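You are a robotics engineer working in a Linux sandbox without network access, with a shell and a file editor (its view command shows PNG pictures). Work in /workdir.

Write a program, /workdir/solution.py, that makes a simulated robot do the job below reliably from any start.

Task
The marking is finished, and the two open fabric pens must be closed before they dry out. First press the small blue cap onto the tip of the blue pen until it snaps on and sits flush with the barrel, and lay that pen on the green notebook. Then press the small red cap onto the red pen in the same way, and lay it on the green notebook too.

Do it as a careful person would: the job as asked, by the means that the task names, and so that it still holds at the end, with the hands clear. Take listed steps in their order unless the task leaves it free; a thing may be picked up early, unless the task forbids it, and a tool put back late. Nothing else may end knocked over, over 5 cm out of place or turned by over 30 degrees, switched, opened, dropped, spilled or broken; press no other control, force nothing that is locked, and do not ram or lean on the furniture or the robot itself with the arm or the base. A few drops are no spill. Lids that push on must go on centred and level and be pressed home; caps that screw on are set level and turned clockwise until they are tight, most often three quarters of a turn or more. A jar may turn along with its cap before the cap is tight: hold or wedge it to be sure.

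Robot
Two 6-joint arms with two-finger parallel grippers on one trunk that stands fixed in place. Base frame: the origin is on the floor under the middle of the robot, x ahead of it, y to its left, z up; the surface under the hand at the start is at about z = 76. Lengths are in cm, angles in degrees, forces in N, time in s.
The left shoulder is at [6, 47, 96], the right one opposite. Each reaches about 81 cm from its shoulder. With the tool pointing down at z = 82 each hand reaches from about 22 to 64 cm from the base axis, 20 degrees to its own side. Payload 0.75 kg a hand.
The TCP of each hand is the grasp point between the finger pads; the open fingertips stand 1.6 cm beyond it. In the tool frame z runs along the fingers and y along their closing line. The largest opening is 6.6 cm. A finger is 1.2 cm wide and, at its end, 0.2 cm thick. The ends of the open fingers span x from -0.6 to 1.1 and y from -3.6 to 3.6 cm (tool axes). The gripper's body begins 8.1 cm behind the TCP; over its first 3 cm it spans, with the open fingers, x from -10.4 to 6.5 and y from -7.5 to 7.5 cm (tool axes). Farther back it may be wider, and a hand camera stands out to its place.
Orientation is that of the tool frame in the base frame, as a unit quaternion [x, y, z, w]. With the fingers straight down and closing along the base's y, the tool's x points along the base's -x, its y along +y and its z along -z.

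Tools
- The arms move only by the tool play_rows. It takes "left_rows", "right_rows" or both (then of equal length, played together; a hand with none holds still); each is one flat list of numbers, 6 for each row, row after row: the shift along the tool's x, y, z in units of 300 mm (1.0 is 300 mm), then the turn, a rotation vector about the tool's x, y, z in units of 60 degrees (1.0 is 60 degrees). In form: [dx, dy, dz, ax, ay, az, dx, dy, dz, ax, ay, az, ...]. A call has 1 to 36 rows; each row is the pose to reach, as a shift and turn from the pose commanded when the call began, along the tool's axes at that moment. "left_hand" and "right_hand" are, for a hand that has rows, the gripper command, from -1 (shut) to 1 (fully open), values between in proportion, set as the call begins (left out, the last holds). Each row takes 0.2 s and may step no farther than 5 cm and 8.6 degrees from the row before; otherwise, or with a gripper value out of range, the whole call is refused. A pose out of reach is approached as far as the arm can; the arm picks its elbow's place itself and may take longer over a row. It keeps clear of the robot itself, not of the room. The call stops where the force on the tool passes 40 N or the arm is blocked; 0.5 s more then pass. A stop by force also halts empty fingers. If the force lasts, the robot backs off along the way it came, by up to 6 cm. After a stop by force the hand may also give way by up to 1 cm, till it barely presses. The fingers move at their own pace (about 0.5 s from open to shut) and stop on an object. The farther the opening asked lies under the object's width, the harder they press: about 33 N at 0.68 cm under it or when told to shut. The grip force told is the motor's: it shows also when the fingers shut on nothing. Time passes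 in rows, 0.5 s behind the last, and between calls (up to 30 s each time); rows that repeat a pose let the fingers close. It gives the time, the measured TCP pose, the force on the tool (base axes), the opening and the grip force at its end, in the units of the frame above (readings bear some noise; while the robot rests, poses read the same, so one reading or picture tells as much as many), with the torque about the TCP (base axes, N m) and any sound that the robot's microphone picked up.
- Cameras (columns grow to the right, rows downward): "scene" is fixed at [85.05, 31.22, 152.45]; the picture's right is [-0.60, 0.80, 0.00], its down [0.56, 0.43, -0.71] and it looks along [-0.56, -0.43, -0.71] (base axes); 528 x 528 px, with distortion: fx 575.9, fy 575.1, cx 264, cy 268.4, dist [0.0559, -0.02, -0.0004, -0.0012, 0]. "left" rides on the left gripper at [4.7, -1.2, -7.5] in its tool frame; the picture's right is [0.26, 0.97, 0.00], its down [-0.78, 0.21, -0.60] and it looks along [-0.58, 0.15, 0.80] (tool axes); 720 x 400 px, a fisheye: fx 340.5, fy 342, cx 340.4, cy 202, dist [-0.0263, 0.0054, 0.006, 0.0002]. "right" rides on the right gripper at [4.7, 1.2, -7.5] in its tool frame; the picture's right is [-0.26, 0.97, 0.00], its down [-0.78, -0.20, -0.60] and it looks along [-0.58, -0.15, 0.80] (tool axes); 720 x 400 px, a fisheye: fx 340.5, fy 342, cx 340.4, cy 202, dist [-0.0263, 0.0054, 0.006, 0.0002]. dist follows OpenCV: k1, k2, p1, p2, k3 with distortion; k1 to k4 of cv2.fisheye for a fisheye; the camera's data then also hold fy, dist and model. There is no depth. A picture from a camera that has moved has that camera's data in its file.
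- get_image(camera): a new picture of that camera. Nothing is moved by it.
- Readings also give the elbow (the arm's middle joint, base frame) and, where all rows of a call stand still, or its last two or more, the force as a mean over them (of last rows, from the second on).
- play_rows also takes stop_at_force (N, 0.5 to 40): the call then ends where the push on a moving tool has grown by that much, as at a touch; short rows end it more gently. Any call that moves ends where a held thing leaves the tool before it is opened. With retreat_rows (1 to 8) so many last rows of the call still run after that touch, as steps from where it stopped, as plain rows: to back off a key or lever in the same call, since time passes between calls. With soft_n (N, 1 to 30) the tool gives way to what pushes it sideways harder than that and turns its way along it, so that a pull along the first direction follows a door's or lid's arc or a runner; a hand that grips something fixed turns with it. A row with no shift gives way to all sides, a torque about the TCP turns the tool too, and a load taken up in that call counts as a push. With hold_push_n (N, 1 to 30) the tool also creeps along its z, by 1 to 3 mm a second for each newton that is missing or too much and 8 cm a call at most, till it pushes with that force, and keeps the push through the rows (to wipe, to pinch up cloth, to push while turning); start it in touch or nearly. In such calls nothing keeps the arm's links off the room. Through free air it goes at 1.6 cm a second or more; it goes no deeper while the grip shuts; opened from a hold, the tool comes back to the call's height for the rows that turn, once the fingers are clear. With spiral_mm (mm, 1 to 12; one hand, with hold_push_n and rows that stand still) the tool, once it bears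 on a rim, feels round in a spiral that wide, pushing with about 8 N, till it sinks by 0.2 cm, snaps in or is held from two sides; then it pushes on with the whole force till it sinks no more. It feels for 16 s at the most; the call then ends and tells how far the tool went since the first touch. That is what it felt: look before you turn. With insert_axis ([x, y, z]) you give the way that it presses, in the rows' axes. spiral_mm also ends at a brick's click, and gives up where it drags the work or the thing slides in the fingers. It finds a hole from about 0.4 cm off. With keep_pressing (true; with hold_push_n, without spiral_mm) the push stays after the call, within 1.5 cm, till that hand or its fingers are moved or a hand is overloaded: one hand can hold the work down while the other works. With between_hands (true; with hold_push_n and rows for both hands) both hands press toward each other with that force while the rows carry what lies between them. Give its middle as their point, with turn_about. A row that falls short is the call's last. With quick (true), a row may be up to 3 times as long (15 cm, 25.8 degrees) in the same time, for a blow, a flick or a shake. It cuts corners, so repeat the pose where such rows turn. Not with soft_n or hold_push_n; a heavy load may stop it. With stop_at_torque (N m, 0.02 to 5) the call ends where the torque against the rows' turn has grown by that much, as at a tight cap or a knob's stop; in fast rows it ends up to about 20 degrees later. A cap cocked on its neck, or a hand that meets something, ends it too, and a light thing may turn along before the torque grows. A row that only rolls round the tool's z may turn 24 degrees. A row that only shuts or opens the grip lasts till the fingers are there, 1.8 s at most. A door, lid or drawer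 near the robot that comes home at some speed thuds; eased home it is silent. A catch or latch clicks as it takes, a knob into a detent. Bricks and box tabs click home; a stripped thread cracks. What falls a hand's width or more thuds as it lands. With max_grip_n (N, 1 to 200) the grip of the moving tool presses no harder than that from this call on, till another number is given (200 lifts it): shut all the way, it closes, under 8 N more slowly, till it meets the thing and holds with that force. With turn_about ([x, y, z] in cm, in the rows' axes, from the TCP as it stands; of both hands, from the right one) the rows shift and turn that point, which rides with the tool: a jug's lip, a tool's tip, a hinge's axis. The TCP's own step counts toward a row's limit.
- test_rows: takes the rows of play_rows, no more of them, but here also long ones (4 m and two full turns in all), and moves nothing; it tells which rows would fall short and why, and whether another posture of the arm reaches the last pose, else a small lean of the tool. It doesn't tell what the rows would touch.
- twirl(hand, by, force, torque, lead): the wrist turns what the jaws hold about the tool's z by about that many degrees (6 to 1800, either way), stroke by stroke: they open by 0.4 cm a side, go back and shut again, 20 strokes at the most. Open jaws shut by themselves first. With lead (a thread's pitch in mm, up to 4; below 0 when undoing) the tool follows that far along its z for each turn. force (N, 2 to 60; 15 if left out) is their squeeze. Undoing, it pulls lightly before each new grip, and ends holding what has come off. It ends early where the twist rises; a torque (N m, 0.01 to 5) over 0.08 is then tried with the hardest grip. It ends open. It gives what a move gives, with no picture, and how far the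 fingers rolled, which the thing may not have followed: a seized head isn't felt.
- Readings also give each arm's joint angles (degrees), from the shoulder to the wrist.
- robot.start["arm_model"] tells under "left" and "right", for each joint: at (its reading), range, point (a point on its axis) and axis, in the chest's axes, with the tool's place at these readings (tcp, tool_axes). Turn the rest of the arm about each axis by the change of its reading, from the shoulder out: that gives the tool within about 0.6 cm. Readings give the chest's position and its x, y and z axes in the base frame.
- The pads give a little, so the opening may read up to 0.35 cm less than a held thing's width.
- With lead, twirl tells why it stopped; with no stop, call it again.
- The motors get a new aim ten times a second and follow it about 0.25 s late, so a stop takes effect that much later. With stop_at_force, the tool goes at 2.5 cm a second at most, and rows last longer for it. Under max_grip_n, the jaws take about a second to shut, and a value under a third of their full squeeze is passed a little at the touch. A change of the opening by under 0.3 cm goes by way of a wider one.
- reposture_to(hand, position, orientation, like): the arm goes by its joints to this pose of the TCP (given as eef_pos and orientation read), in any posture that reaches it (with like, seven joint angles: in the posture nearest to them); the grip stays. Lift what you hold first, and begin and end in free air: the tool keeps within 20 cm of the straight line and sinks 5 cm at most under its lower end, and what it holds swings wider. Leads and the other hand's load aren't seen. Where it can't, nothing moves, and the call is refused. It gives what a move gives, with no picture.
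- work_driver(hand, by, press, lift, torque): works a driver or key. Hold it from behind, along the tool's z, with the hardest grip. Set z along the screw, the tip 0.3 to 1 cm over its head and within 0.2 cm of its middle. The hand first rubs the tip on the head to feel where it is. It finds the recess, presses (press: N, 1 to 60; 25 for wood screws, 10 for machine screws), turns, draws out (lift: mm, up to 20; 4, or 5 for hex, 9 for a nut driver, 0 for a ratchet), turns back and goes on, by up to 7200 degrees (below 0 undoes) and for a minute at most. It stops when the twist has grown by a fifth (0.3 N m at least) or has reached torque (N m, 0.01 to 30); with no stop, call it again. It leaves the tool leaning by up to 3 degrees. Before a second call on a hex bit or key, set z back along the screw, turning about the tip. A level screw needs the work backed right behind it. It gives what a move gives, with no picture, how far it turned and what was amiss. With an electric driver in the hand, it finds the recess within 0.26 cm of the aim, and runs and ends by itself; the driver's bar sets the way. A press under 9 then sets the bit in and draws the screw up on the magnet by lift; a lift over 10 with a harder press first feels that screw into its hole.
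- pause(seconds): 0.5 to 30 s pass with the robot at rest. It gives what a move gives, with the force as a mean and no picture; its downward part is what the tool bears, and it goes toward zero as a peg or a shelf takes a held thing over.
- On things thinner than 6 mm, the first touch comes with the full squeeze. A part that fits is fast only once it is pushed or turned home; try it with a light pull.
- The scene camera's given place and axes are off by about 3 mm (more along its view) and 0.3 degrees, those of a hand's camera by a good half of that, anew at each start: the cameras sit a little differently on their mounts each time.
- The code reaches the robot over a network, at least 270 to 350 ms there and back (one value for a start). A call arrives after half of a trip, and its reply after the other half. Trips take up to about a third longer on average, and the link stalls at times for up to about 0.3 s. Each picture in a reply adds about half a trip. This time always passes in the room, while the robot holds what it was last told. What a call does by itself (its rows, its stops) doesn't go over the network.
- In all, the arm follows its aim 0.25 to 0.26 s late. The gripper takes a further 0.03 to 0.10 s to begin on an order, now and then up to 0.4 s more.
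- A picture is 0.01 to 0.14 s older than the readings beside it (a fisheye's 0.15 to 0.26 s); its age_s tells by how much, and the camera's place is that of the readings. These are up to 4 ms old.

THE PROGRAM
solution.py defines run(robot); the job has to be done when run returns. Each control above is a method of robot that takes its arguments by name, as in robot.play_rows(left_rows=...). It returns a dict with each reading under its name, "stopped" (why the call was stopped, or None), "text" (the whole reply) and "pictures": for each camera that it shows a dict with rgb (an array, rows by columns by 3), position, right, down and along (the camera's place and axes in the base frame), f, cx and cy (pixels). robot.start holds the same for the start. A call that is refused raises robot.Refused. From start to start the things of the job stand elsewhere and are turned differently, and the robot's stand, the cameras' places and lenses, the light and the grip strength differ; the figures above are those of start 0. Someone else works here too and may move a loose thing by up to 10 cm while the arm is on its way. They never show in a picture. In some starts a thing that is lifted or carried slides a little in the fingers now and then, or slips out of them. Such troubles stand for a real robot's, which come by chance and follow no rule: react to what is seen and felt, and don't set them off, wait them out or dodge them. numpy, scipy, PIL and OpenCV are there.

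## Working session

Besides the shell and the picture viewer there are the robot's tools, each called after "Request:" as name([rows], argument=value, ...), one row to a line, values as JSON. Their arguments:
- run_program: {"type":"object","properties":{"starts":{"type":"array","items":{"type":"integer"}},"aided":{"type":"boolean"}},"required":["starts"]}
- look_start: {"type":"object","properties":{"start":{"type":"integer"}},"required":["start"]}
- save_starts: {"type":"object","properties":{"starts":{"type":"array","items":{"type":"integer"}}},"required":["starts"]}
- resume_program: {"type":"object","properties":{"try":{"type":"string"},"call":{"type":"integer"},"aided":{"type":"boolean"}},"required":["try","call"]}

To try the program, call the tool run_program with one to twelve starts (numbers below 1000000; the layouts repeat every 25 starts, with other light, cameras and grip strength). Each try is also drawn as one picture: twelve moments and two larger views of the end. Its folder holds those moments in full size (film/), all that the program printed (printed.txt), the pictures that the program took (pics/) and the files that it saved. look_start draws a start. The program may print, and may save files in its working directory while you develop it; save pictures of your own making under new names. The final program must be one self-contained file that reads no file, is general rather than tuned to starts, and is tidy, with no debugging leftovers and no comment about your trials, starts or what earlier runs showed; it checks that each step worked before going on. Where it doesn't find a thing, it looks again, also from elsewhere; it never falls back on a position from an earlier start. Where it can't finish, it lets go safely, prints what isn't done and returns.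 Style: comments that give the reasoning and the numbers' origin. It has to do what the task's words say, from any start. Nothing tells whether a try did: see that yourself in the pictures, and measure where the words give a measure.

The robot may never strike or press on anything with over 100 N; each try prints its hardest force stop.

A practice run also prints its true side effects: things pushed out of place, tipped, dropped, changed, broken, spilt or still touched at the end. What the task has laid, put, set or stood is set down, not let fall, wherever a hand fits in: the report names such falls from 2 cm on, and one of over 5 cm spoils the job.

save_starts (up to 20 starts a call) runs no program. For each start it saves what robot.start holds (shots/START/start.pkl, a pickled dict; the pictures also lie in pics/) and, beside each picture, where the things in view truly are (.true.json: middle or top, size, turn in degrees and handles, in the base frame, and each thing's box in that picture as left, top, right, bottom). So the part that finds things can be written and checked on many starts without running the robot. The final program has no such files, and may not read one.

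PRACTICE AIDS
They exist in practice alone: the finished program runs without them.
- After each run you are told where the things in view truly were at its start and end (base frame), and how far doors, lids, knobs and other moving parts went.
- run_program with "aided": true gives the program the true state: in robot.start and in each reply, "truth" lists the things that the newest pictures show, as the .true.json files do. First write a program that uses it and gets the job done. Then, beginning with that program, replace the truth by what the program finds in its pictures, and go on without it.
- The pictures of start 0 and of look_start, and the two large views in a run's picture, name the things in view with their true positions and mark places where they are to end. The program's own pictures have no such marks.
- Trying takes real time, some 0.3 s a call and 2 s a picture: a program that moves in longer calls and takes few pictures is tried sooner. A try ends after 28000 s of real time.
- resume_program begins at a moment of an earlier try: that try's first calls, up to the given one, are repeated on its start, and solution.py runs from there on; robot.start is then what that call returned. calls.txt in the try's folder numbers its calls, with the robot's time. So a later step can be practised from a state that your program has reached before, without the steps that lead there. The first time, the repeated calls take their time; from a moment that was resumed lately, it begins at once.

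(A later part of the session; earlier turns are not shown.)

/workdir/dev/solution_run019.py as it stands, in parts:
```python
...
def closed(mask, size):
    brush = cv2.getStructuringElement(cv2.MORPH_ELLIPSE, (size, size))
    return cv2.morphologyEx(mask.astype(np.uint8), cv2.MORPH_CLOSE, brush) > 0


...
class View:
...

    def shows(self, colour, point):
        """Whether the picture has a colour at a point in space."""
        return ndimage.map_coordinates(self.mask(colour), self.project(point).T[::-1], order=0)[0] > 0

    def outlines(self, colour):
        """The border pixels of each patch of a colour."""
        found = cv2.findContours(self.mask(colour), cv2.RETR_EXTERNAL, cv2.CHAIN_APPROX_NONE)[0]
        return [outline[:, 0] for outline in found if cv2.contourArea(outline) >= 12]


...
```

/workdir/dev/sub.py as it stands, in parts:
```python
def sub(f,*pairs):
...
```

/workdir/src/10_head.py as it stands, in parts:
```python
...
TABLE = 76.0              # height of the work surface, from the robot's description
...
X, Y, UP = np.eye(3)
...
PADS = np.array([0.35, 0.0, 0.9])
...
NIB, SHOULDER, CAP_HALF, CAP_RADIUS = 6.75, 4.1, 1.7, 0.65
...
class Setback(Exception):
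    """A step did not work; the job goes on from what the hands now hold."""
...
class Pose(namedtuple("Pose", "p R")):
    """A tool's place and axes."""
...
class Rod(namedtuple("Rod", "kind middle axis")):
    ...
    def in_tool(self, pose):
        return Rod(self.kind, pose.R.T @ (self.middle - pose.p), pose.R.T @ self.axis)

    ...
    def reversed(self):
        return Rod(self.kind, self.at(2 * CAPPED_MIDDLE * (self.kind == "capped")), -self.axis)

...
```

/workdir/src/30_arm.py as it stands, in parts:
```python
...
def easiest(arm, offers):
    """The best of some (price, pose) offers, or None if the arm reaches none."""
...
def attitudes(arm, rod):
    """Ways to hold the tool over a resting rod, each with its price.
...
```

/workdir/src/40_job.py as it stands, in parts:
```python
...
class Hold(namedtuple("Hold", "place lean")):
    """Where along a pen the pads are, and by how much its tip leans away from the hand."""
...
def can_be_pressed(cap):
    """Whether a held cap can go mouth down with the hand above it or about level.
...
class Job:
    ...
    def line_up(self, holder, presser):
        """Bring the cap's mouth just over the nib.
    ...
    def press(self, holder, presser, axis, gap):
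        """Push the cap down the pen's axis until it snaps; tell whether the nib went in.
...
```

```bash
cd /workdir && cat src/30_arm.py && cat dev/build.sh && cat dev/trace.py
```

```text
# ------------------------------------------------------------------ moving

OPEN, AJAR = 6.6, 3.0   # openings: to see between the fingers, and to go round a rod
HOME = np.array([30.0, 30.0, 98.0])   # on each arm's own side, clear of the work
STRAIGHT = np.column_stack([-UP, Y, X])   # the tool's axes on a level forearm, wrist at zero


class Arm:
    """One arm: where it is, where it was sent, and what it holds."""

    def __init__(self, robot, readings, side):
        self.robot, self.readings, self.side = robot, readings, side
        model = robot.start["arm_model"][side]
        joints = np.array([model["point"][i] for i in (1, 3, 5)] + [model["tcp"]], float)
        self.shoulder = joints[0] + robot.start["chest position"]
        self.upper, self.fore, self.hand = norm(np.diff(joints, axis=0), axis=1)
        self.mirror = np.array([1, np.sign(self.shoulder[1]), 1])   # y toward its own side
        self.home = self.hanging(HOME * self.mirror)
        self.aim = self.pose      # the pose last commanded
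        self.lead = -0.7 * UP     # how far a command must lie beyond its goal
        self.held = None          # the rod in the fingers, in the tool's frame
        self.other = None

    @property
    def pose(self):
        turned = Rotation.from_quat(self.readings[self.side + "_orientation"])
        return Pose(np.array(self.readings[self.side + "_eef_pos"], float), turned.as_matrix())

    @property
    def opening(self):
        return self.readings[self.side + "_grip_width"]

    def outward(self, point):
        return unit(flat(point - self.shoulder))

    def sideways(self, point):
        return np.cross(UP, self.outward(point))

    def hanging(self, point):
        """The pose at a point with the fingers down and the wrist's roll at zero."""
        return Pose(point, axes(-self.outward(point), self.sideways(point)))

    def forearm(self, pose):
        """The forearm's axes, with the elbow up, and the distance from shoulder to wrist."""
        way = pose.backed(self.hand).p - self.shoulder
        stretch = norm(way)
        cos = (stretch ** 2 + self.fore ** 2 - self.upper ** 2) / (2 * stretch * self.fore)
        slope = np.arccos(min(cos, 1.0)) - np.arcsin(way[2] / stretch)
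        return Rotation.from_euler("ZY", [np.arctan2(way[1], way[0]), slope]).as_matrix(), stretch

    def wrist(self, pose, twist=0.0):
        """The wrist's twist, bend and roll, in that of its two postures which is nearer a twist."""
        relative = self.forearm(pose)[0].T @ pose.R @ STRAIGHT.T
        angles = Rotation.from_matrix(relative).as_euler("XYX", degrees=True)
        flipped = angles * [1, -1, 1] - np.sign(angles) * [180, 0, 180]
        return min(angles, flipped, key=lambda posture: abs(posture[0] - twist))

    def strain(self, pose):
        """A price for a pose, on a par with degrees of lean; infinite if out of reach."""
        stretch = self.forearm(pose)[1]
        twist, bend, roll = self.wrist(pose)
        # The joints' ranges less a margin. A straight wrist cannot turn sideways, and near
        # the full stretch of 60.6 the joints' friction reads as a force that stops the call.
        if not (20 < stretch < 57.8 and abs(twist) < 75 and abs(roll) < 168
                and -98 < bend < 120 and abs(bend) > 10):
            return np.inf
        return 4 * max(0, stretch - 54) ** 2 + max(0, 25 - abs(bend)) + max(0, abs(roll) - 155)

    def path(self, goal):
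        """Rows along a straight line, with the wrist's joints turning evenly.

        Turning the tool itself evenly could flip the wrist where it passes straight.
        """
        start, twist = self.aim, -self.mirror[1] * self.readings[self.side + "_joint angles"][4]
        first, last = self.wrist(start, twist), self.wrist(goal)
        count = 1 + int(max(norm(goal.p - start.p) / 3.5, np.abs(last - first).max() / 7))
        while True:
            poses = [start]
            for share in np.arange(1, count) / count:
                angles = first + share * (last - first)
                bent = Rotation.from_euler("XYX", angles, degrees=True).as_matrix() @ STRAIGHT
                pose = Pose(start.p + share * (goal.p - start.p), poses[-1].R)
                for _ in range(20):   # the forearm's slope depends in turn on the tool's axes
                    change = turn_vector(self.forearm(pose)[0] @ bent @ pose.R.T)
                    pose = Pose(pose.p, turn(0.7 * change) @ pose.R)
                poses.append(pose)
            poses.append(goal)
            largest = max(norm(turn_vector(a.R.T @ b.R)) for a, b in zip(poses, poses[1:]))
            if largest < 8:   # a row may turn by 8.6
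                return poses[1:]
            if count > 100:
                raise Setback(f"the {self.side} arm has no smooth way there")
            count = 1 + int(count * largest / 7.5)

    def send(self, poses, opening):
        """Play poses as the rows of one call and see that it went well; return what was heard."""
        (p, R), goal = self.aim, poses[-1]
        rows = [(R.T @ (to.p - p) / 30, turn_vector(R.T @ to.R) / 60) for to in poses]
        order = {self.side + "_rows": np.ravel(rows).tolist()}
        if opening is not None:
            order[self.side + "_hand"] = 2 * opening / OPEN - 1
        try:
            reply = self.robot.play_rows(**order)
        except self.robot.Refused as refusal:
            raise Shortfall(f"the {self.side} arm refuses a move") from refusal
        self.readings.update(reply)
        # After a stop or a shortfall, rows count from where the arm got to.
        short = "out of reach" in reply["text"]
        self.aim = self.pose if reply["stopped"] or short else goal
        if reply["stopped"]:
            self.other.aim = self.other.pose
        self.check_grip()
        if reply["stopped"]:
            raise Stop(f"the {self.side} arm was stopped on its way")
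        if short and norm(goal.backed(10).p - self.pose.backed(10).p) > 2:
            raise Shortfall(f"the {self.side} arm cannot get there")
        return str(reply.get("heard", ""))

    def play(self, poses, opening=None):
        # With 20 rows, a call turns by less than half a turn.
        return "".join(self.send(poses[i:i + 20], opening) for i in range(0, len(poses), 20))

    def check_grip(self):
        # A barrel or cap reads about 1, empty fingers read 0.
        if self.held and self.opening < 0.4:
            self.held = None
            raise Setback(f"the {self.side} hand has lost what it held")

    def shift(self, by, opening=None, row_length=2.0):
        count = 1 + int(norm(by) / row_length)
        return self.play([self.aim.shifted(by * (i + 1) / count) for i in range(count)], opening)

    def rise(self, height):
        with suppress(Shortfall):
            self.shift(max(0, height - self.aim.p[2]) * UP)

    def travel(self, goal, opening=None):
        """Go to a pose in free air, first rising over the standing caps if need be."""
        if self.pose.p[2] < TABLE + 7:
            self.rise(TABLE + 9)
        for _ in range(2):
            with suppress(Shortfall):   # it may balk where the wrist passes straight
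                return self.play(self.path(goal) + [goal], opening)
        return self.play(self.path(goal) + [goal], opening)

    def settle(self, goal, back=UP, tolerance=0.2, opening=None):
        """Bring the readings to a pose, coming from the given direction.

        Friction leaves the tool off its command, but by much the same whenever it comes
        the same way. So each try makes the same detour and leads by the misses so far.
        """
        detour = 3 * back + 0.6 * self.sideways(goal.p) - 0.6 * self.outward(goal.p)
        for gain in (1.0, 0.7, 0.5, 0.5, 0.5):   # later misses are mostly chance
            aim = goal.shifted(self.lead)
            way_in = [aim.shifted(detour)] + [aim.shifted(by * back) for by in (3, 2, 1, 0.4, 0)]
            self.play(self.path(way_in[0]) + way_in, opening)
            miss = goal.p - self.pose.p
            self.lead = np.clip(self.lead + gain * miss, -2, 2)
            if norm(miss - 0.5 * back * (miss @ back)) < tolerance:
                break

    def lower(self):
        """Sink until the hand or its load rests on something; tell whether it does.

        The force readings are mostly friction, so the touch shows as a height that no
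        longer follows. At 7 N for each cm of command, two steps press with about 4 N.
        """
        self.shift(-0.8 * UP)   # takes up the joints' slack
        heights = [self.pose.p[2]]
        while heights[-1] > TABLE:
            try:
                self.shift(-0.3 * UP, row_length=0.12)
            except Stop:   # the touch of the hard fingertips can set off the force stop
                return True
            heights.append(self.pose.p[2])
            if len(heights) > 2 and heights[-3] - heights[-1] < 0.22:
                self.shift(0.7 * UP)   # eases the push; friction keeps the hand where it is
                return True
        return False

    def lift_off(self):
        """Rise just clear of what the hand rests on; the joints' slack takes up 2 to 3 cm."""
        height = self.pose.p[2]
        for step in [1.0] + [0.3] * 10:
            if self.pose.p[2] < height + 0.1:
                self.shift(step * UP)

    def grip(self, rod):
        """Shut the fingers on a rod that was seen between them."""
        self.play([self.aim] * 4, 0.0)
        if not 0.6 < self.opening < 1.6:
            self.release()
            raise Setback(f"the {self.side} hand missed the {rod.kind}")
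        _, middle, axis = rod.in_tool(self.pose)
        self.held = Rod(rod.kind, across(middle, Y), unit(across(axis, Y)))   # the pads centre it

    def release(self, opening=AJAR):
        self.held = None
        self.play([self.aim] * 3, opening)


def pose_for(held, rod, closing):
    """The tool's pose that brings a held rod onto another, the fingers closing that way."""
    R = axes(rod.axis, closing) @ axes(held.axis, Y).T
    return Pose(rod.middle - R @ held.middle, R)


def easiest(arm, offers):
    """The best of some (price, pose) offers, or None if the arm reaches none."""
    best, least = None, np.inf
    for price, pose in sorted(offers, key=lambda offer: offer[0]):
        if price >= least:
            break
        price += arm.strain(pose)
        if price < least:
            best, least = pose, price
    return best


def attitudes(arm, rod):
    """Ways to hold the tool over a resting rod, each with its price.

    Leaning gains reach. Along a lying rod it does no harm while the gripper's body
    (8.1 back; 6.5 and 10.4 out) clears the table; across it, one finger ends higher.
    The tip is to point away from the camera, so that a level hand holds it upward.
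    """
    if rod.stands:
        # In line with the pads, which are 1 wide, a cap that is 0.5 off gets squeezed out.
        R = arm.hanging(rod.middle).R
        return [(2 * abs(lean - 20), R @ turn(-lean * Y)) for lean in range(0, 45, 5)]
    R = axes(-flat(rod.axis), np.cross(UP, rod.axis))
    return [(abs(lean) + 3 * abs(roll) + 2 * abs(skew), R @ turn(skew * UP) @ turn(roll * X) @ turn(-lean * Y))
            for lean, roll, skew in product(range(-30, 50, 5), range(-21, 22, 7), (-14, 0, 14))]


def grip_pose(arm, rod, place=0.0):
    """The pose to grip a resting rod, a pen as near as can be to a place along it; or None."""
    places = [place, -5, -3.5, -1.7, 1.7, 3]
    if rod.kind == "cap":   # so that its mouth, and the pen beyond it, will be in view
        places = [0.6 if rod.stands else -0.3]
    return easiest(arm, [(price + 20 * abs(at - place), Pose(rod.at(at) - R @ PADS, R))
                         for (price, R), at in product(attitudes(arm, rod), places)])


def viewing_pose(arm, rod, aside=0.0):
    """A pose 9 above the table that shows all of a resting rod, or None."""
    # The picture ends at x = 4.4 in the tool's frame; leave room for a rough guess.
    edge = -1.0 if rod.kind == "cap" else 1.5

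    def above(R):
        pose = Pose(rod.spine()[0] - R @ [edge, aside, 0], R)
        return pose.backed((pose.p[2] - TABLE - 9) / R[2, 2])

    return easiest(arm, [(price, above(R)) for price, R in attitudes(arm, rod)])

#!/bin/sh
# build.sh [dev [extra line]]: join the sources into solution.py (dev: with tracing; e.g. "DROP={('blue','cap'):(yaw,tip,down)}")
cd /workdir && cat src/*.py > solution.py && [ "$1" = dev ] && echo "$2" >> solution.py && cat dev/trace.py >> solution.py
python3 -m py_compile solution.py && rm -rf __pycache__ && wc -l solution.py

# ---- development tracing (not part of the final program)
import pickle, traceback, functools
np.set_printoptions(precision=2, suppress=True, linewidth=200)
import builtins, sys
OUT = []
def print(*a, **k):
    OUT.append(' '.join(map(str, a)))
    if 'V' in globals() or not (OUT[-1][0].isdigit() or OUT[-1].startswith('      TRUE') or 'heard: snap' in OUT[-1]): builtins.print(NOW['n'], OUT[-1][:600 if 'Traceback' not in OUT[-1] else None])
LOG = []; NOW = {'t': 0, 'n': 0}
def _show(x):
    if isinstance(x, Arm): return x.side
    if isinstance(x, Match): return f'{_show(x.rod)} a{x.agrees:.2f} f{x.filled:.2f} c{x.cost:.1f}'
    if isinstance(x, Rod): return f'{x.kind}{x.middle}{x.axis}'
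    if isinstance(x, Pose): return f'P{x.p}z{x.R[:,2]}x{x.R[:,0]}'
    if isinstance(x, View): return f'view{getattr(x,"n",0)}'
    if isinstance(x, (Job, Evidence)): return ''
    if isinstance(x, np.ndarray): return str(x) if x.size < 7 else ''
    if isinstance(x, (list, tuple)): return '[' + ', '.join(map(_show, x)) + ']'
    if isinstance(x, float): return f'{x:.2f}'
    return str(x)
def _note(view, rod): LOG.append(('fit', getattr(view, 'n', 0), tuple(rod), JOB[0].colour))
def _trace(owner, name):
    f = owner[name] if isinstance(owner, dict) else getattr(owner, name)
    @functools.wraps(f)
    def g(*a, **k):
        try: r = f(*a, **k)
        except Exception as e:
            print(f"{NOW['n']} {NOW['t']:.0f}s {name}", *map(_show, a), 'RAISED', repr(e)); raise
        extra = ''; shown = a; res = r
        arms = [x for x in a if isinstance(x, Arm)]
        if name == 'grip': extra = ' held ' + ' '.join(_show(x.held) + f' w{x.opening}' for x in arms)
        if name in ('settle', 'lower'): extra = f' at {arms[0].pose.p} lead {arms[0].lead}'; shown = a[:2]
        if name == 'held_match':
            _note(a[0], r[0].rod); shown = [a[0], a[2]]; res = [r[0]._replace(rod=r[0].rod.in_tool(a[3])), r[1]]; extra = f'gain {LAST[-2].cost - LAST[-1].cost:.1f}'
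        if name == 'paired_match':
            cap, pen = r[1], r[3].rod; way = cap.at(-CAP_HALF) - pen.at(NIB); shown = [a[4] if len(a) > 4 else k['doubt']]; res = r[0]
            extra = ' '.join(f'a{m.agrees:.2f} f{m.filled:.2f}' for m in r[2:]) + f' OFF {across(way, pen.axis)} gap {way@pen.axis:.2f} ang {np.degrees(cap.axis-pen.axis)}'
            for v, m in zip(a[0], r[2:]): _note(v, m.rod)
            _note(a[0][1], cap)
        if name == 'sight': extra = f'a{LAST[-1].agrees:.2f} f{LAST[-1].filled:.2f}'; LOG.append(('fit', NOW['n'], tuple(r[0]), a[0].colour))
        if name == 'resting_rods' and r and JOB[0]: _note(a[0], r[0])
        if name == 'find_book': extra = f'{a[0].book.middle} {a[0].book.size}'
        print(f"{NOW['n']} {NOW['t']:.0f}s {name}", *map(_show, shown), '->', _show(res), extra)
        return r
    if isinstance(owner, dict): owner[name] = g
    else: setattr(owner, name, g)
for _n in ('held_match', 'paired_match', 'resting_rods'): _trace(globals(), _n)
for _n in ('settle', 'lower', 'grip'): _trace(Arm, _n)
for _n in ('find_book', 'sight', 'press', 'hand_over', 'laying_pose', 'lies_on_book', 'wears_cap', 'set_down', 'overlook'): _trace(Job, _n)
_locate = locate; LAST = []
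def locate(*a, **k):
    LAST.append(_locate(*a, **k)); return LAST[-1]
_view = Job.view
JOB = [None]
def _view2(self, camera):
    JOB[0] = self; v = _view(self, camera); v.n = NOW['n']; return v
Job.view = _view2
class Spy:
    def __init__(s, r):
        s.r = r; s.start = r.start; s.Refused = r.Refused; s.last = None
        LOG.append(('call', 0, 'start', dict(r.start)))
    def __getattr__(s, name):
        def call(**k):
            rep = getattr(s.r, name)(**k); NOW['n'] += 1; NOW['t'] = rep.get('t', NOW['t'])
            LOG.append(('call', NOW['n'], name, dict(rep)))
            t = [l for l in rep['text'].split('\n') if not l.startswith(('left_', 'right_', 'chest', 't:', 'left joints', 'right joints', 'taken', 'stops so far'))]
            if t: print('   !!', NOW['n'], t)
            if name == 'get_image' and 'truth' in rep:
                now = [(o['name'][:7], o['centre'], o.get('yaw'), o.get('tilt')) for o in rep['truth'] if 'pen' in o['name'] or 'note' in o['name']]
                new = [o for o in now if o not in (s.last or [])]; s.last = (s.last or []) + new
                if new: print('      TRUE', new)
            return rep
        return call
if 'DROP' in globals():   # practice: let go of a thing once, right after lifting it
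    _pick = Job.pick
    def _pick2(self, arm, rod, *a):
        _pick(self, arm, rod, *a); key = self.colour, rod.kind
        if key in DROP:
            yaw, tip, down = DROP.pop(key); yaw *= np.sin(1e3 * self.robot.start["left_eef_pos"][0]); P = arm.aim; arm.play(arm.path(Pose(P.p - down * UP, turn(yaw * UP) @ P.R @ turn(-tip * Y))))
            held = arm.held; arm.release(); arm.held = held; arm.play([arm.aim] * 4, 0.0)
    Job.pick = _pick2
_run = run
def run(robot):
    try: _run(Spy(robot))
    except Exception: print(traceback.format_exc())
    if 'V' not in globals(): pickle.dump(LOG, open('log.pkl', 'wb')); open('trace.txt', 'w').write('\n'.join(OUT) + '\n')
```

```bash
cd /workdir && sed -n 1,330p src/40_job.py
```

```text
# ----------------------------------------------------------------- the job

# Capping is on the pressing arm's side, where it reaches from above and the other hand
# level, high enough to clear the standing caps. The hands meet there about 110 degrees
# apart, so their cameras look along planes at right angles. Handing over is midway.
CAPPING = np.array([34.0, 18.0, 89.5])
HANDOVER = np.array([37.0, 0.0, 96.0])

SPACING = 3.6    # between the grips of two hands on one pen
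SITE_SIZE = 65   # how far from the rest a thing of the job is looked for
TRIES = 10


class Hold(namedtuple("Hold", "place lean")):
    """Where along a pen the pads are, and by how much its tip leans away from the hand."""

    @classmethod
    def of(cls, held):
        return cls((PADS - held.middle) @ held.axis, np.degrees(np.arcsin(held.axis[2])))


# The hold to aim for, and the least and the most that will do. For capping, the fingers
# must stay below the cap's rim; a pen that leans toward its hand makes the two grippers
# meet, and one that leans away or stands high hides the cap behind a finger. For laying,
# a lean of 20 gains 7 in reach, and the gripper's body has to clear the table.
HOLDS = {
    "pen": (Hold(1.9, 0), Hold(0.8, -11), Hold(3.0, 11)),
    "capped": (Hold(-1.7, 20), Hold(-6.0, -32), Hold(4.0, 47)),
}


def sits_well(held):
    _, least, most = HOLDS[held.kind]
    return all(low < value < high for low, value, high in zip(least, Hold.of(held), most))


def can_be_pressed(cap):
    """Whether a held cap can go mouth down with the hand above it or about level.

    In between, the wrist would be straight; pointing up, the hand would meet the other.
    """
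    pitch = np.degrees(np.arctan2(cap.axis[2], -cap.axis[0]))
    return -100 < pitch < -45 or -14 < pitch < 28


def in_hand_leeway(held, pose, slide, tilt):
    """The leeway of a held rod: it may slide along its axis and pivot between the pads.

    The other ways it is fixed, and only the camera's mount errs (0.15, under a degree).
    """
    axis, closing = pose.R @ held.axis, pose.R[:, 1]
    normal, lever = np.cross(closing, axis), (held.middle - PADS) @ held.axis
    shifts = [np.append(way, np.zeros(3)) for way in (slide * axis, 0.15 * normal, 0.15 * closing)]
    tilts = [np.radians(np.append(lever * way, way)) for way in (tilt * normal, 0.7 * closing)]
    return np.column_stack(shifts + tilts)


def held_match(view, colour, held, pose, slides):
    """A held rod as the hand's camera shows it, and whether it has clearly slid."""
    def attempt(slid_by, slide, tilt, probes):
        guess = held._replace(middle=held.at(slid_by))
        match = locate(evidence, guess.in_base(pose), in_hand_leeway(guess, pose, slide, tilt), probes)
        return match._replace(cost=match.cost + abs(slid_by))

    evidence = Evidence(view, colour, [held.in_base(pose)], 1.0)
    still = attempt(0, 0.25, 2.5, 0)
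    slid = min((attempt(by, 1.0, 12, 80) for by in slides), key=lambda match: match.cost)
    # Shadows and glints alone make the freer fit better by up to 1 on a cap, 3 on a pen.
    clearly = slid.cost < still.cost - (2 if held.kind == "cap" else 4)
    return (slid if clearly else still), clearly


def paired_match(views, colour, holds, offset, doubt):
    """Fit pen and cap together to the pictures of the two hands that hold them.

    The offset between the arms' readings (a shift at the nib and a tilt, known to some cm
    of doubt) moves the pen in the cap's picture, and the cap the other way in the pen's.
    Returns the better offset, the cap, and the matches of the far cap and the far pen.
    """
    guesses = [held.in_base(pose) for held, pose in holds]
    spread = block_diag(leeway(guesses[0], doubt, 4 + doubt, UP, max(0.6, doubt / 2)),
                        *(in_hand_leeway(*hold, 0.3, 5) for hold in holds))

    def placed(x):
        between, *slides = np.split(spread @ x, 3)
        pen, cap = (guess.changed(slide) for guess, slide in zip(guesses, slides))
        shift, tilt = np.split(offset + between, 2)
        lever = (cap.middle - pen.at(NIB)) @ pen.axis
        return ((pen, cap.changed(-np.append(shift + lever * tilt, tilt))),
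                (cap, pen.changed(np.append(shift - NIB * tilt, tilt))))

    def misfits(x, blur):
        return np.concatenate([e.misfits(rods, blur) for e, rods in zip(evidence, placed(x))])

    evidence = [Evidence(view, colour, rods, 0.3 + 2 * doubt) for view, rods in zip(views, placed(np.zeros(15)))]
    best, _ = fit(misfits, 15, int(150 * doubt))
    matches = [e.judge(far, hidden_by=own) for e, (own, far) in zip(evidence, placed(best))]
    return offset + (spread @ best)[:6], placed(best)[1][0], *matches


class Job:
    def __init__(self, robot):
        self.robot = robot
        readings = dict(robot.start)
        self.arms = left, right = [Arm(robot, readings, side) for side in ("left", "right")]
        left.other, right.other = right, left
        self.colour = None
        self.places = {}      # (colour, kind): where that thing was last seen at rest
        self.vacated = []     # where things were picked up: free spots to put one back
        self.mirages = []     # where the scene camera showed a thing that was not there
        self.asides = cycle((0, 4, -4))
        self.book = None
        scene = View(robot.start["pictures"]["scene"])
        # Nothing else here is blue, so the blue things tell where the work lies.
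        self.site = HANDOVER
        for key in product(("blue", "red"), ("pen", "cap")):
            for rod in resting_rods(scene, *key, self.site, SITE_SIZE)[:1]:
                self.places[key] = rod
                if key[0] == "blue":
                    self.site = rod.middle

    def view(self, camera):
        return View(self.robot.get_image(camera=camera)["pictures"][camera])

    def holder(self, kind):
        return next((arm for arm in self.arms if arm.held and arm.held.kind == kind), None)

    def nearest_arm(self, point):
        return min(self.arms, key=lambda arm: norm(point - arm.shoulder))

    def make_way(self, arm, point):
        """Keep a hand 25 from where the other will work: each stands out up to 10.4."""
        here, home = arm.pose.p, (HOME + [-6, 8, -8]) * arm.mirror
        wrist = arm.pose.backed(arm.hand).p
        if min(norm(flat(part - point)) for part in (here, wrist)) < 25:
            stops = [p for p in np.linspace(here, home, 12) if norm(flat(p - point)) > 26
                     and arm.strain(arm.hanging(p)) < 10]
            arm.travel(arm.hanging((stops + [home])[0]))

    # Finding things

    def overlook(self, arm, spot):
        """A hand camera's picture of the table round a spot and beyond it."""
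        R = arm.hanging(spot).R
        # The fingers hide least at 14 degrees from the tool's axis, 4.7 ahead of the camera.
        offers = [(lean, Pose(flat(spot) + (TABLE + 16) * UP
                              + R[:, 0] * (22 * np.tan(np.radians(lean + 14)) - 4.7), R @ turn(-lean * Y)))
                  for lean in range(0, 45, 5)]
        pose = easiest(arm, offers)
        if pose:
            self.make_way(arm.other, pose.p)
            arm.travel(pose, None if arm.held else OPEN)
        return self.view(arm.side)

    def searching_views(self):
        """Ever more pictures of the table, each with whether it is from afar."""
        yield self.view("scene"), True
        for arm in sorted(self.arms, key=lambda arm: -arm.pose.p[2]):
            arm.travel(arm.home)
        yield self.view("scene"), True
        first = self.nearest_arm(self.site)
        for arm in sorted((first, first.other), key=lambda arm: bool(arm.held)):
            self.put_back(arm)   # shut fingers hide most of the picture
            for heading, reach in product((50, 75, 20, -10), (34, 47, 62)):
                way = turn(-heading * UP) @ X * arm.mirror
                yield self.overlook(arm, arm.shoulder + reach * way), False

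    def whereabouts(self, kind):
        """Roughly where a thing rests."""
        key = self.colour, kind
        views = self.searching_views()
        while key not in self.places:
            view, from_afar = next(views, (None, None))
            if view is None:
                raise LookupError(f"the {self.colour} {kind} is nowhere in sight")
            held = [arm.held.in_base(arm.pose) for arm in self.arms if arm.held]
            for rod in resting_rods(view, *key, self.site, SITE_SIZE):
                ray = unit(rod.middle - view.eye)[None]
                in_hand = any(clearance(view.eye, ray, other)[0] < 1.5 for other in held)
                disproved = any(norm(rod.middle - p) < 2 for p in self.mirages)
                if not in_hand and not (from_afar and disproved) and \
                        any(grip_pose(arm, rod) for arm in self.arms):
                    self.places.setdefault(key, rod)
        return self.places[key]

    def find_book(self):
        """Gather green until it spans the notebook; glare may hide it from the scene camera."""
        points = green_points(self.view("scene"))
        if len(points):
            self.book = Book.around(points)
            if self.book.whole:
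                return
        views = self.searching_views()
        while not self.book:
            view, _ = next(views, (None, None))
            if view is None:
                raise LookupError("the green notebook is nowhere in sight")
            if len(green_points(view)):
                self.book = Book.around(green_points(view))
        arm, points = self.nearest_arm(self.book.middle), points[:0]
        for ahead in (-7, 6, -11, 12, 0):
            spot = self.book.middle + ahead * arm.outward(self.book.middle)
            points = np.vstack([points, green_points(self.overlook(arm, spot))])
            if len(points):
                self.book = Book.around(points)
                if self.book.whole:
                    return
        self.book = None
        raise Setback("the notebook could not be made out")

    def inspect(self, arm, rod):
        """A resting thing as seen from close by, and that picture; follows it if it was moved."""
        key = self.colour, rod.kind
        for _ in range(4):
            # From in line with it, a lying cap looks like a standing one.
            pose = viewing_pose(arm, rod, next(self.asides) if rod.kind == "cap" else 0)
            if not pose:
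                break
            self.make_way(arm.other, pose.p)
            arm.travel(pose, OPEN)
            view = self.view(arm.side)
            seen = resting_rods(view, *key, rod.middle, 14)
            if not seen:
                self.mirages.append(self.places.pop(key, rod).middle)
                break
            if rod.kind != "pen" and not seen[0].stands and seen[0].axis @ rod.axis < 0:
                seen[0] = seen[0].reversed()   # from above, both its ends look alike
            moved = norm(seen[0].spine() - rod.spine(), axis=1).max()
            turned = seen[0].axis @ rod.axis < 0.8
            rod = self.places[key] = seen[0]
            if moved < 5 and not turned:
                return rod, view
        raise Setback(f"the {self.colour} {rod.kind} is not where it was seen")

    def regard(self, arm, slides=(0,)):
        """A held thing as its hand's camera shows it, and that picture.

        One camera tells depth poorly, so the hold is noted anew only where it clearly slid.
        """
        arm.check_grip()
        view = self.view(arm.side)
        match, slid = held_match(view, self.colour, arm.held, arm.pose, slides)
        if slid:
            arm.held = match.rod.in_tool(arm.pose)
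        return match.rod, view

    def sight(self, arm, rod, sideways, depth):
        """A thing that a hand is to take, some cm from a guess; whether all of it shows; the eye."""
        evidence = Evidence(self.view(arm.side), self.colour, [rod], 0.5 + 2.5 * sideways)
        spread = leeway(rod, sideways, 4 + sideways, arm.pose.R[:, 2], depth, 6 * depth)
        match = locate(evidence, rod, spread, probes=int(140 * sideways))
        if match.agrees < 0.6 or match.filled < 0.15:
            raise Setback(f"the {self.colour} {rod.kind} is not before the {arm.side} hand")
        # Either may be low alone: the one by reflections, the other by fingers and shade.
        return match.rod, 3 * match.agrees + match.filled > 3.45, evidence.eye

    def close_in(self, arm, pen, grasp):
        """Bring a hand to 3 before its grasp on the pen in the other; return the pen as it saw it."""
        def look(distance, aside, opening, *doubts):
            goal = grasp(pen)
            arm.travel(goal.shifted(goal.R @ [(distance - 3) / 2, aside, -distance]), opening)
            arm.other.check_grip()
            return self.sight(arm, pen, *doubts)

        for _ in range(5):
            # The readings of two level hands differ by up to 5, so the hand comes near
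            # only once it has the whole pen before its fingers.
            guess, (pen, clear, _) = pen, look(7, 0, OPEN, 2.5, 1.0)
            if not clear or norm(pen.middle - guess.middle) > 2.5:
                continue
            # Shade or lettering eats the barrel's edges, so that it looks up to 2 farther
            # than it is. Two looks from side to side tell its depth to 0.2.
            pens, clears, eyes = zip(*(look(7, aside, OPEN, 0.6, 0.8) for aside in (-2, 2)))
            if all(clears):
                pen = triangulated(pens, eyes)
                guess, (pen, clear, _) = pen, look(3, 0, AJAR, 0.5, 0.04)
                if clear and norm(pen.middle - guess.middle) < 1:
                    return pen
        raise Setback(f"the {arm.side} hand gets no clear sight of the pen")

    # Taking and putting

    def pick(self, arm, rod, place=0.0):
        def hover(height, tolerance):
            goal = grip_pose(arm, rod, place)
            if not goal:
                raise Setback(f"the {arm.side} hand cannot reach the {rod.kind}")
            arm.settle(goal.shifted(height * UP), UP, tolerance, 4.0 if rod.stands else AJAR)

        self.put_back(arm)
        rod, _ = self.inspect(arm, rod)
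        hover(2.5, 0.6)
        # A hand's error in angle shifts things sideways in its picture, but hardly in depth.
        rod, clear, _ = self.sight(arm, rod, 0.6, 0.3)
        if not clear:
            raise Setback(f"the {self.colour} {rod.kind} does not lie as it did")
        if rod.stands:
            hover(0.0, 0.2)
        else:
            hover(2.0, 0.2)
            arm.lower()
            if abs(arm.pose.R[2, 1]) > 0.1:   # leaning across, it stands on one finger
                arm.release(1.8)
                arm.lower()
        arm.grip(rod)
        self.vacated.append(self.places.pop((self.colour, rod.kind)))
        arm.shift(8 * UP)
        if rod.kind != "cap":   # one that was moved at the last moment may be held anywhere
            self.regard(arm, [by for by in range(-9, 12, 3) if abs(Hold.of(arm.held).place - by) < NIB])

    def hand_over(self, giver, hold):
        """Pass a pen in the air, both hands level, as nearly into a hold as the giver leaves room."""
        taker, kind = giver.other, giver.held.kind
        taken = Hold.of(giver.held).place
        places = [min(hold.place, taken - SPACING), max(hold.place, taken + SPACING)]
        place = min(places, key=lambda p: abs(p - hold.place) if 0.7 - NIB < p < SHOULDER - 0.7 else np.inf)
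        axis = turn(hold.lean * Y) @ -X
        wanted = Rod(kind, PADS - [0, 0, 0.3] - place * axis, axis)
        outward = np.array([arm.outward(HANDOVER)[:2] for arm in (giver, taker)])
        slant = np.linalg.solve(outward, [giver.held.axis[2], axis[2]])
        slant /= max(1, norm(slant) / 0.8)
        rod = Rod(kind, HANDOVER, np.append(slant, np.sqrt(1 - slant @ slant)))

        def onto(arm, held, rod):
            return pose_for(held, rod, np.cross(rod.axis, arm.outward(HANDOVER)))

        self.put_back(taker)
        self.make_way(taker, HANDOVER)
        giver.travel(onto(giver, giver.held, rod))
```

```bash
cd /workdir && sed -n 330,640p src/40_job.py; cat dev/sub.py
```

```text
        giver.travel(onto(giver, giver.held, rod))
        rod, _ = self.regard(giver)
        try:
            rod = self.close_in(taker, rod, lambda rod: onto(taker, wanted, rod))
            goal = onto(taker, wanted, rod)
            taker.settle(goal, back=-goal.R[:, 2], tolerance=0.3)
            taker.grip(rod)
        except Setback:
            taker.shift(-6 * taker.aim.R[:, 2])
            raise
        giver.release()
        giver.shift(-7 * giver.aim.R[:, 2])
        giver.travel(giver.home)

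    def resting_pose(self, arm, offers):
        """The easiest pose that brings the held thing onto one of some priced rods."""
        poses = []
        for (price, rod), roll in product(offers, (0, -8, 8, -16, 16, -24, 24)):
            closing = arm.sideways(rod.middle) if rod.stands else np.cross(rod.axis, UP) * arm.held.axis[0]
            poses.append((price + 3 * abs(roll), pose_for(arm.held, rod, turn(roll * rod.axis) @ closing)))
        return easiest(arm, poses)

    def set_down(self, arm, goal):
        arm.settle(goal.shifted(2.5 * UP), tolerance=0.5)
        if not arm.lower():
            raise Setback("nothing bears the thing where it was to be laid")
        self.places[self.colour, arm.held.kind] = arm.held.in_base(arm.pose)
        arm.lift_off()     # or the opening fingers would drag the notebook along
        arm.release(1.7)   # the pen comes to rest between the fingers and cannot roll off
        arm.shift(6 * UP, AJAR)

    def put_back(self, arm):
        """Set what a hand holds down where such a thing was, by the other hand if need be."""
        if not arm.held:
            return
        kind, offers = arm.held.kind, []
        ways, height = [turn(yaw * UP) @ X for yaw in range(0, 360, 15)], TABLE + 0.6
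        for spot in self.vacated:
            if kind == "cap" and arm.held.stands:
                # One that is held mouth up is set down aslant, to topple and be taken lying.
                aslant = -unit(UP + 0.7 * arm.outward(spot.middle))
                ways, height = [UP if arm.held.axis[2] < 0 else aslant], TABLE + CAP_HALF
            free = all(norm(rod.spine() - spot.middle, axis=1).min() > 4 for rod in self.places.values())
            if free and (spot.kind == "cap") == (kind == "cap"):
                offers += [(20 * norm(way - spot.axis), Rod(kind, flat(spot.middle) + height * UP, way))
                           for way in ways]
        goal = self.resting_pose(arm, offers)
        if goal:
            self.make_way(arm.other, goal.p)
            arm.travel(goal.shifted(8 * UP))
            self.set_down(arm, goal)
        elif kind != "cap" and not arm.other.held and self.nearest_arm(self.vacated[0].middle) is arm.other:
            self.hand_over(arm, Hold(-2, 35))
            self.put_back(arm.other)
        else:
            raise Setback(f"the {arm.side} hand finds no place for the {kind}")

    def fetch_pen(self, arm, kind):
        """Get a pen to sit well in a hand: if need be from the other hand, or there and back."""
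        hold, _, most = HOLDS[kind]
        meanwhile = Hold(hold.place - np.copysign(SPACING, hold.place), 0)
        if not self.holder(kind):
            rod = self.whereabouts(kind)
            own = grip_pose(arm, rod, hold.place)
            if own and sits_well(rod.in_tool(own)) or not grip_pose(arm.other, rod, meanwhile.place):
                self.pick(arm, rod, hold.place)
            else:
                self.pick(arm.other, rod, meanwhile.place)
        for _ in range(5):
            giver = self.holder(kind)
            self.regard(giver)
            if giver is arm and sits_well(arm.held):
                return
            if giver is arm:
                self.hand_over(giver, meanwhile)
            elif kind == "pen" and Hold.of(giver.held).place + SPACING > most.place:
                self.hand_over(giver, Hold(1.3 - NIB, 0))   # by the tail, so the giver can move down
            else:
                self.hand_over(giver, hold)
        raise Setback("the pen keeps sliding in the fingers")

    # Capping

    def line_up(self, holder, presser):
        """Bring the cap's mouth just over the nib.

        Each camera tells well what is off sideways in its picture, and the two together
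        tell all. `pen` is the pen where the pressing hand has to meet it.
        Returns the pen's axis, the gap left, and whether the cap's lower end looks closed.
        """
        pen, held = holder.held.in_base(holder.pose), presser.held
        offset, outward = np.zeros(6), presser.outward(pen.middle)
        # A look is (gap, offset outward, doubt). Each camera sees the other hand's part only
        # through a strip 3 wide, so the cap stays clear and tries the outward offsets in turn.
        # A level hand sees only 2.7 below the cap, so it starts from beside the pen.
        wary, close = (3.0 if held.stands else 1.5, -0.3, 1.4), (1.2, 0.0, 0.4)
        look, untried = wary, [-2.5, 2.5, 5]
        if not held.stands:
            look, untried = (-2.0, -8.0, 2.4), [0] + untried
        for _ in range(12):
            gap, beyond, doubt = look
            wanted = Rod("cap", pen.at(NIB + gap + CAP_HALF) + beyond * outward, pen.axis)
            presser.settle(pose_for(held, wanted, presser.sideways(pen.middle)), UP, 0.3 * doubt)
            holder.check_grip()
            views = [self.view(arm.side) for arm in (holder, presser)]
            holds = [(arm.held, arm.pose) for arm in (holder, presser)]
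            fitted, cap, far_cap, far_pen = paired_match(views, self.colour, holds, offset, doubt)
            pen_shows = far_pen.agrees > 0.7 and far_pen.filled > 0.35
            if pen_shows and far_cap.agrees > 0.8 and far_cap.filled > 0.2:
                offset, pen, held, look = fitted, far_pen.rod, cap.in_tool(presser.pose), close
                way = cap.at(-CAP_HALF) - pen.at(NIB)
                # The cone guides the cap from 0.35 off, and the soft arms yield a few degrees.
                if norm(across(way, pen.axis)) < 0.17 and norm(cap.axis - pen.axis) < np.radians(4.5):
                    return pen.axis, way @ pen.axis, views[0].shows(self.colour, far_cap.rod.at(-CAP_HALF))
            elif untried:
                seen = (fitted if pen_shows else offset)[:3]
                untried.sort(key=lambda by: abs(by - seen @ outward))
                shift = across(seen, outward) + untried.pop(0) * outward - offset[:3]
                change = np.append(shift, np.zeros(3))
                offset, pen, look = offset + change, pen.changed(change), wary
            else:
                break
        raise Setback("the cap would not line up with the pen")

    def press(self, holder, presser, axis, gap):
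        """Push the cap down the pen's axis until it snaps; tell whether the nib went in.

        The two arms act as a spring of 2.5 N for each cm by which the command leads.
        Friction takes up to 1 of that lead and the snap about 2; from 8 on the pen slides.
        A cap that sits a few degrees askew binds, so it is rocked while it is pushed.
        """
        apart = (presser.pose.p - holder.pose.p) @ axis
        tilts = [turn(3 * turn(way * axis) @ holder.pose.R[:, 1]) for way in range(0, 390, 30)]
        heard, pushed, advance = "", 0.0, 0.0
        while "snap" not in heard and pushed - advance < 6.5 and advance < gap + NIB - SHOULDER + 2:
            poses = [presser.aim.shifted(-0.5 * axis)]
            if pushed - advance > 1.5:
                if advance < gap + 1:
                    return False
                neck = presser.held.in_base(poses[0]).at(0.7 - CAP_HALF)
                poses += [poses[0].turned(tilt, neck) for tilt in tilts] + poses
            heard = presser.play(poses)
            holder.check_grip()
            pushed += 0.5
            advance = apart - (presser.pose.p - holder.pose.p) @ axis
        heard += presser.shift(-0.5 * axis)   # seats it against the barrel
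        heard += presser.shift((pushed + 0.5 - advance) * axis)   # unloads the arms
        if "snap" not in heard:
            raise Setback("the cap did not snap on")
        return True

    def wears_cap(self, arm):
        """Whether the held pen's outline fits better with a cap than without."""
        arm.check_grip()
        pens = [arm.held._replace(kind=kind).in_base(arm.pose) for kind in ("capped", "pen")]
        evidence = Evidence(self.view(arm.side), self.colour, pens[:1], 1.0)
        capped, bare = (locate(evidence, pen, in_hand_leeway(arm.held, arm.pose, 0.3, 5)) for pen in pens)
        return capped.cost < bare.cost + 5   # a finger hides some of a cap; a bare tip wins by 10

    def close_pen(self):
        if self.holder("capped") or (self.colour, "capped") in self.places:
            return
        if not self.book:
            self.find_book()
        presser = self.holder("cap") or self.nearest_arm(self.book.middle)
        if not self.holder("cap") and not grip_pose(presser, self.whereabouts("cap")):
            presser = presser.other
        holder = presser.other
        self.fetch_pen(holder, "pen")
        if not (presser.held and can_be_pressed(presser.held)):
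            self.put_back(presser)
            self.pick(presser, self.whereabouts("cap"))
        if not can_be_pressed(presser.held):
            raise Setback("the cap has to be gripped anew")

        # A level hand needs more room from its shoulder, so it meets the other midway.
        pen = Rod("pen", CAPPING * (presser.mirror if presser.held.stands else [1, 0, 1]), UP)
        cap = Rod("cap", pen.at(NIB + 5 + CAP_HALF), UP)
        self.make_way(holder, pen.middle)
        for arm, rod in ((presser, cap), (holder, pen)):
            arm.check_grip()
            arm.travel(pose_for(arm.held, rod, arm.sideways(pen.middle)))
            self.regard(arm)   # the cap first, while the pen is not yet behind it
        try:
            if not sits_well(holder.held):
                raise Setback("the pen has slid in the fingers")
            axis, gap, upside_down = self.line_up(holder, presser)
            if not self.press(holder, presser, axis, gap):
                if upside_down:
                    presser.held = presser.held.reversed()
                raise Setback("the nib has not gone into the cap")
            holder.held = holder.held._replace(kind="capped")
            presser.release()
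        finally:
            presser.rise(cap.middle[2] + 1)
            presser.travel(presser.home)
        if not self.wears_cap(holder):
            holder.held = holder.held._replace(kind="pen")
            raise Setback("the cap has not stayed on the pen")

    # Laying

    def laying_pose(self, arm):
        """Where to lay the pen: well inside the notebook's edges, and clear of the other pen."""
        laid = [rod.spine() for (colour, kind), rod in self.places.items() if kind == "capped"]
        offers = []
        for yaw, x, y in product(range(0, 360, 15), range(-4, 5, 2), range(-5, 6)):
            axis = self.book.R @ turn(yaw * UP) @ X
            middle = flat(self.book.middle + self.book.R @ [x, y, 0]) + (BOOK_TOP + 0.6) * UP
            rod = Rod("capped", middle - CAPPED_MIDDLE * axis, axis)
            margin = self.book.margins(rod.spine()).min()
            room = min([norm(rod.spine()[:, None] - other, axis=2).min() for other in laid] + [4])
            if margin > 0 and room > 2.5:
                offers.append((15 * max(0, 3.5 - margin) + 15 * (4 - room) + 4 * abs(abs(y) - 2), rod))
        pose = self.resting_pose(arm, offers)
        if not pose:
            raise Setback("no free place on the notebook is within reach")
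        return pose

    def lay(self, arm):
        goal = self.laying_pose(arm)
        self.make_way(arm.other, goal.p)
        arm.travel(goal.shifted(8 * UP))
        # Green outside the notebook's edges, beyond each camera's error, means it has moved.
        for view, error in ((self.regard(arm)[1], 3.0), (self.view("scene"), 2.2)):
            if np.sum(self.book.margins(green_points(view)) < -error) > 20:
                self.find_book()
                break
        if not sits_well(arm.held):
            raise Setback("the pen has slid in the fingers")
        goal = self.laying_pose(arm)
        arm.travel(goal.shifted(7 * UP))
        self.set_down(arm, goal)

    def lies_on_book(self, arm):
        """Look whether the pen, with its cap on, rests on the green."""
        rod = self.whereabouts("capped")
        if not viewing_pose(arm, rod):
            return False
        rod, view = self.inspect(arm, rod)
        return Evidence(view, self.colour, [rod], 1).on_cover(rod) \
            and self.book.margins(rod.spine()).min() > -1.5

    def deliver(self):
        if not self.book:
            self.find_book()
        arm = self.nearest_arm(self.book.middle)
        if self.holder("capped") or not self.lies_on_book(arm):
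            self.fetch_pen(arm, "capped")
            self.lay(arm)
            if not self.lies_on_book(arm):
                self.book = None
                raise Setback(f"the {self.colour} pen does not lie on the notebook")

    # Seeing it through

    def persist(self, colour, step):
        """Do a step, going on after each setback from how things then stand."""
        self.colour, troubles = colour, []
        for left in reversed(range(TRIES)):
            try:
                for arm in self.arms:
                    arm.check_grip()
                if len(set(troubles)) < len(troubles):   # the same one twice: take fresh grips
                    troubles = []
                    self.empty_hands()
                return step()
            except Setback as setback:
                if not left:
                    raise
                troubles.append(str(setback))
                print(f"Trying again: {setback}.")

    def empty_hands(self):
        """Set down whatever is held; a cap first, as a pen may have to change hands for it."""
        for kind in ("cap", "pen", "capped"):
            with suppress(Setback):
                if self.holder(kind):
                    self.put_back(self.holder(kind))

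    def withdraw(self):
        self.empty_hands()
        for arm in self.arms:
            with suppress(Setback):
                arm.travel(arm.home)


def run(robot):
    job = Job(robot)
    steps = [("blue", job.close_pen, "cap the blue pen"),
             ("blue", job.deliver, "lay the blue pen on the notebook"),
             ("red", job.close_pen, "cap the red pen"),
             ("red", job.deliver, "lay the red pen on the notebook"),
             ("blue", job.deliver, "see that the blue pen still lies there")]
    try:
        while steps:
            job.persist(*steps[0][:2])
            steps.pop(0)
        print("Both pens are capped and lie on the notebook.")
    except (Setback, LookupError) as trouble:
        print(f"Giving up: {trouble}. Not done: {'; '.join(step[2] for step in steps)}.")
    job.withdraw()
def sub(f,*pairs):
    f={'h':'src/10_head.py','v':'src/20_vision.py','a':'src/30_arm.py','j':'src/40_job.py'}.get(f,f); s=open(f).read()
    for a,b in zip(pairs[::2],pairs[1::2]):
        if isinstance(a,tuple):
            assert s.count(a[0])==1,(f,a,s.count(a[0])); i=s.index(a[0]); j=s.index(a[1],i+1); s=s[:i]+b+s[j:]
        else:
            assert s.count(a)==1,(f,a,s.count(a)); s=s.replace(a,b)
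    open(f,'w').write(s)
```

```bash
cd /workdir && cat > /tmp/e.py <<'EOF'
exec(open('dev/sub.py').read())
s=open('src/40_job.py').read()
i=s.index('class Hold(namedtuple'); j=s.index('def in_hand_leeway')
open('src/40_job.py','w').write(s[:i]+s[j:])
sub('a','def pose_for(held, rod, closing):','''class Hold(namedtuple("Hold", "place lean")):
    """Where along a pen the pads are, and by how much its tip leans away from the hand."""

    @classmethod
    def of(cls, held):
        return cls((PADS - held.middle) @ held.axis, np.degrees(np.arcsin(held.axis[2])))


# The hold to aim for, and the least and the most that will do. For capping, the fingers
# must stay below the cap's rim; a pen that leans toward its hand makes the two grippers
# meet, and one that leans away or stands high hides the cap behind a finger. For laying,
# a lean of 20 gains 7 in reach, and the gripper's body has to clear the table.
HOLDS = {
    "pen": (Hold(1.9, 0), Hold(0.8, -11), Hold(3.0, 11)),
    "capped": (Hold(-1.7, 20), Hold(-6.0, -32), Hold(4.0, 47)),
}


def sits_well(held):
    """Whether a thing is held so that the job can go on with it."""
    if held.kind == "cap":
        # It has to go mouth down with the hand above it or about level. In between, the
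        # wrist would be straight; pointing up, the hand would meet the other.
        pitch = np.degrees(np.arctan2(held.axis[2], -held.axis[0]))
        return -100 < pitch < -45 or -14 < pitch < 28
    _, least, most = HOLDS[held.kind]
    return all(low < value < high for low, value, high in zip(least, Hold.of(held), most))


def pose_for(held, rod, closing):''',
('    return easiest(arm, [(price + 20 * abs(at - place)','\n\n\ndef viewing_pose'),
'''    offers = []
    for (price, R), at in product(attitudes(arm, rod), places):
        pose = Pose(rod.at(at) - R @ PADS, R)
        to_be_redone = rod.kind == "cap" and not sits_well(rod.in_tool(pose))
        offers.append((price + 20 * abs(at - place) + 50 * to_be_redone, pose))
    return easiest(arm, offers)''')
sub('j','if not (presser.held and can_be_pressed(presser.held)):','if not (presser.held and sits_well(presser.held)):',
'if not can_be_pressed(presser.held):','if not sits_well(presser.held):',
('            axis, gap, upside_down = self.line_up','                raise Setback("the nib has not'),
'''            if not self.press(holder, presser, *self.line_up(holder, presser)):
                if not presser.held.stands:   # it was found lying, when its ends look alike
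                    presser.held = presser.held.reversed()
''',
'''return pen.axis, way @ pen.axis, views[0].shows(self.colour, far_cap.rod.at(-CAP_HALF))''','return pen.axis, way @ pen.axis',
'''Returns the pen's axis, the gap left, and whether the cap's lower end looks closed.''','''Returns the pen's axis and the gap that is left.''',
('        for spot in self.vacated:\n            if kind == "cap" and','            free = all('),
'''        if kind == "cap" and arm.held.stands:
            ways, height = [-np.sign(arm.held.axis[2]) * UP], TABLE + CAP_HALF
        for spot in self.vacated:
''')
sub('v',('    def shows(self','    def outlines'),'')
EOF
python3 /tmp/e.py && grep -n "can_be_pressed\|shows(" src/*.py; dev/build.sh dev && (time python3 dev/mock.py 0 3:3) 2>&1 | tail -20
```

```text
1401 solution.py
Both pens are capped and lie on the notebook.
OK t 266 calls 127 pics 49 [3.5, 3.5]
===== 3:3
EVENT drop 16 right ('blue', 'cap') [ 34.75 -13.83  76.55] [-0.91  0.41  0.  ]
Trying again: the right hand has lost what it held.
EVENT slide 32 right ('blue', 'cap') [29.8  -7.05 95.87] [-0.   -0.01 -1.  ]
Trying again: the nib has not gone into the cap.
FELL ('blue', 'cap') 1.2535086978601697
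FELL ('blue', 'pen') 1.67575259158599
EVENT drop 138 right ('red', 'cap') [ 25.8  -18.72  76.55] [-0.1 -1.   0. ]
Trying again: the right hand has lost what it held.
Trying again: the nib has not gone into the cap.
FELL ('red', 'cap') 1.2512824782909178
FELL ('red', 'pen') 1.6699107688208414
Both pens are capped and lie on the notebook.
OK t 516 calls 245 pics 84 [3.2, 3.3]

real	1m23.367s
user	1m40.967s
sys	0m1.997s
```

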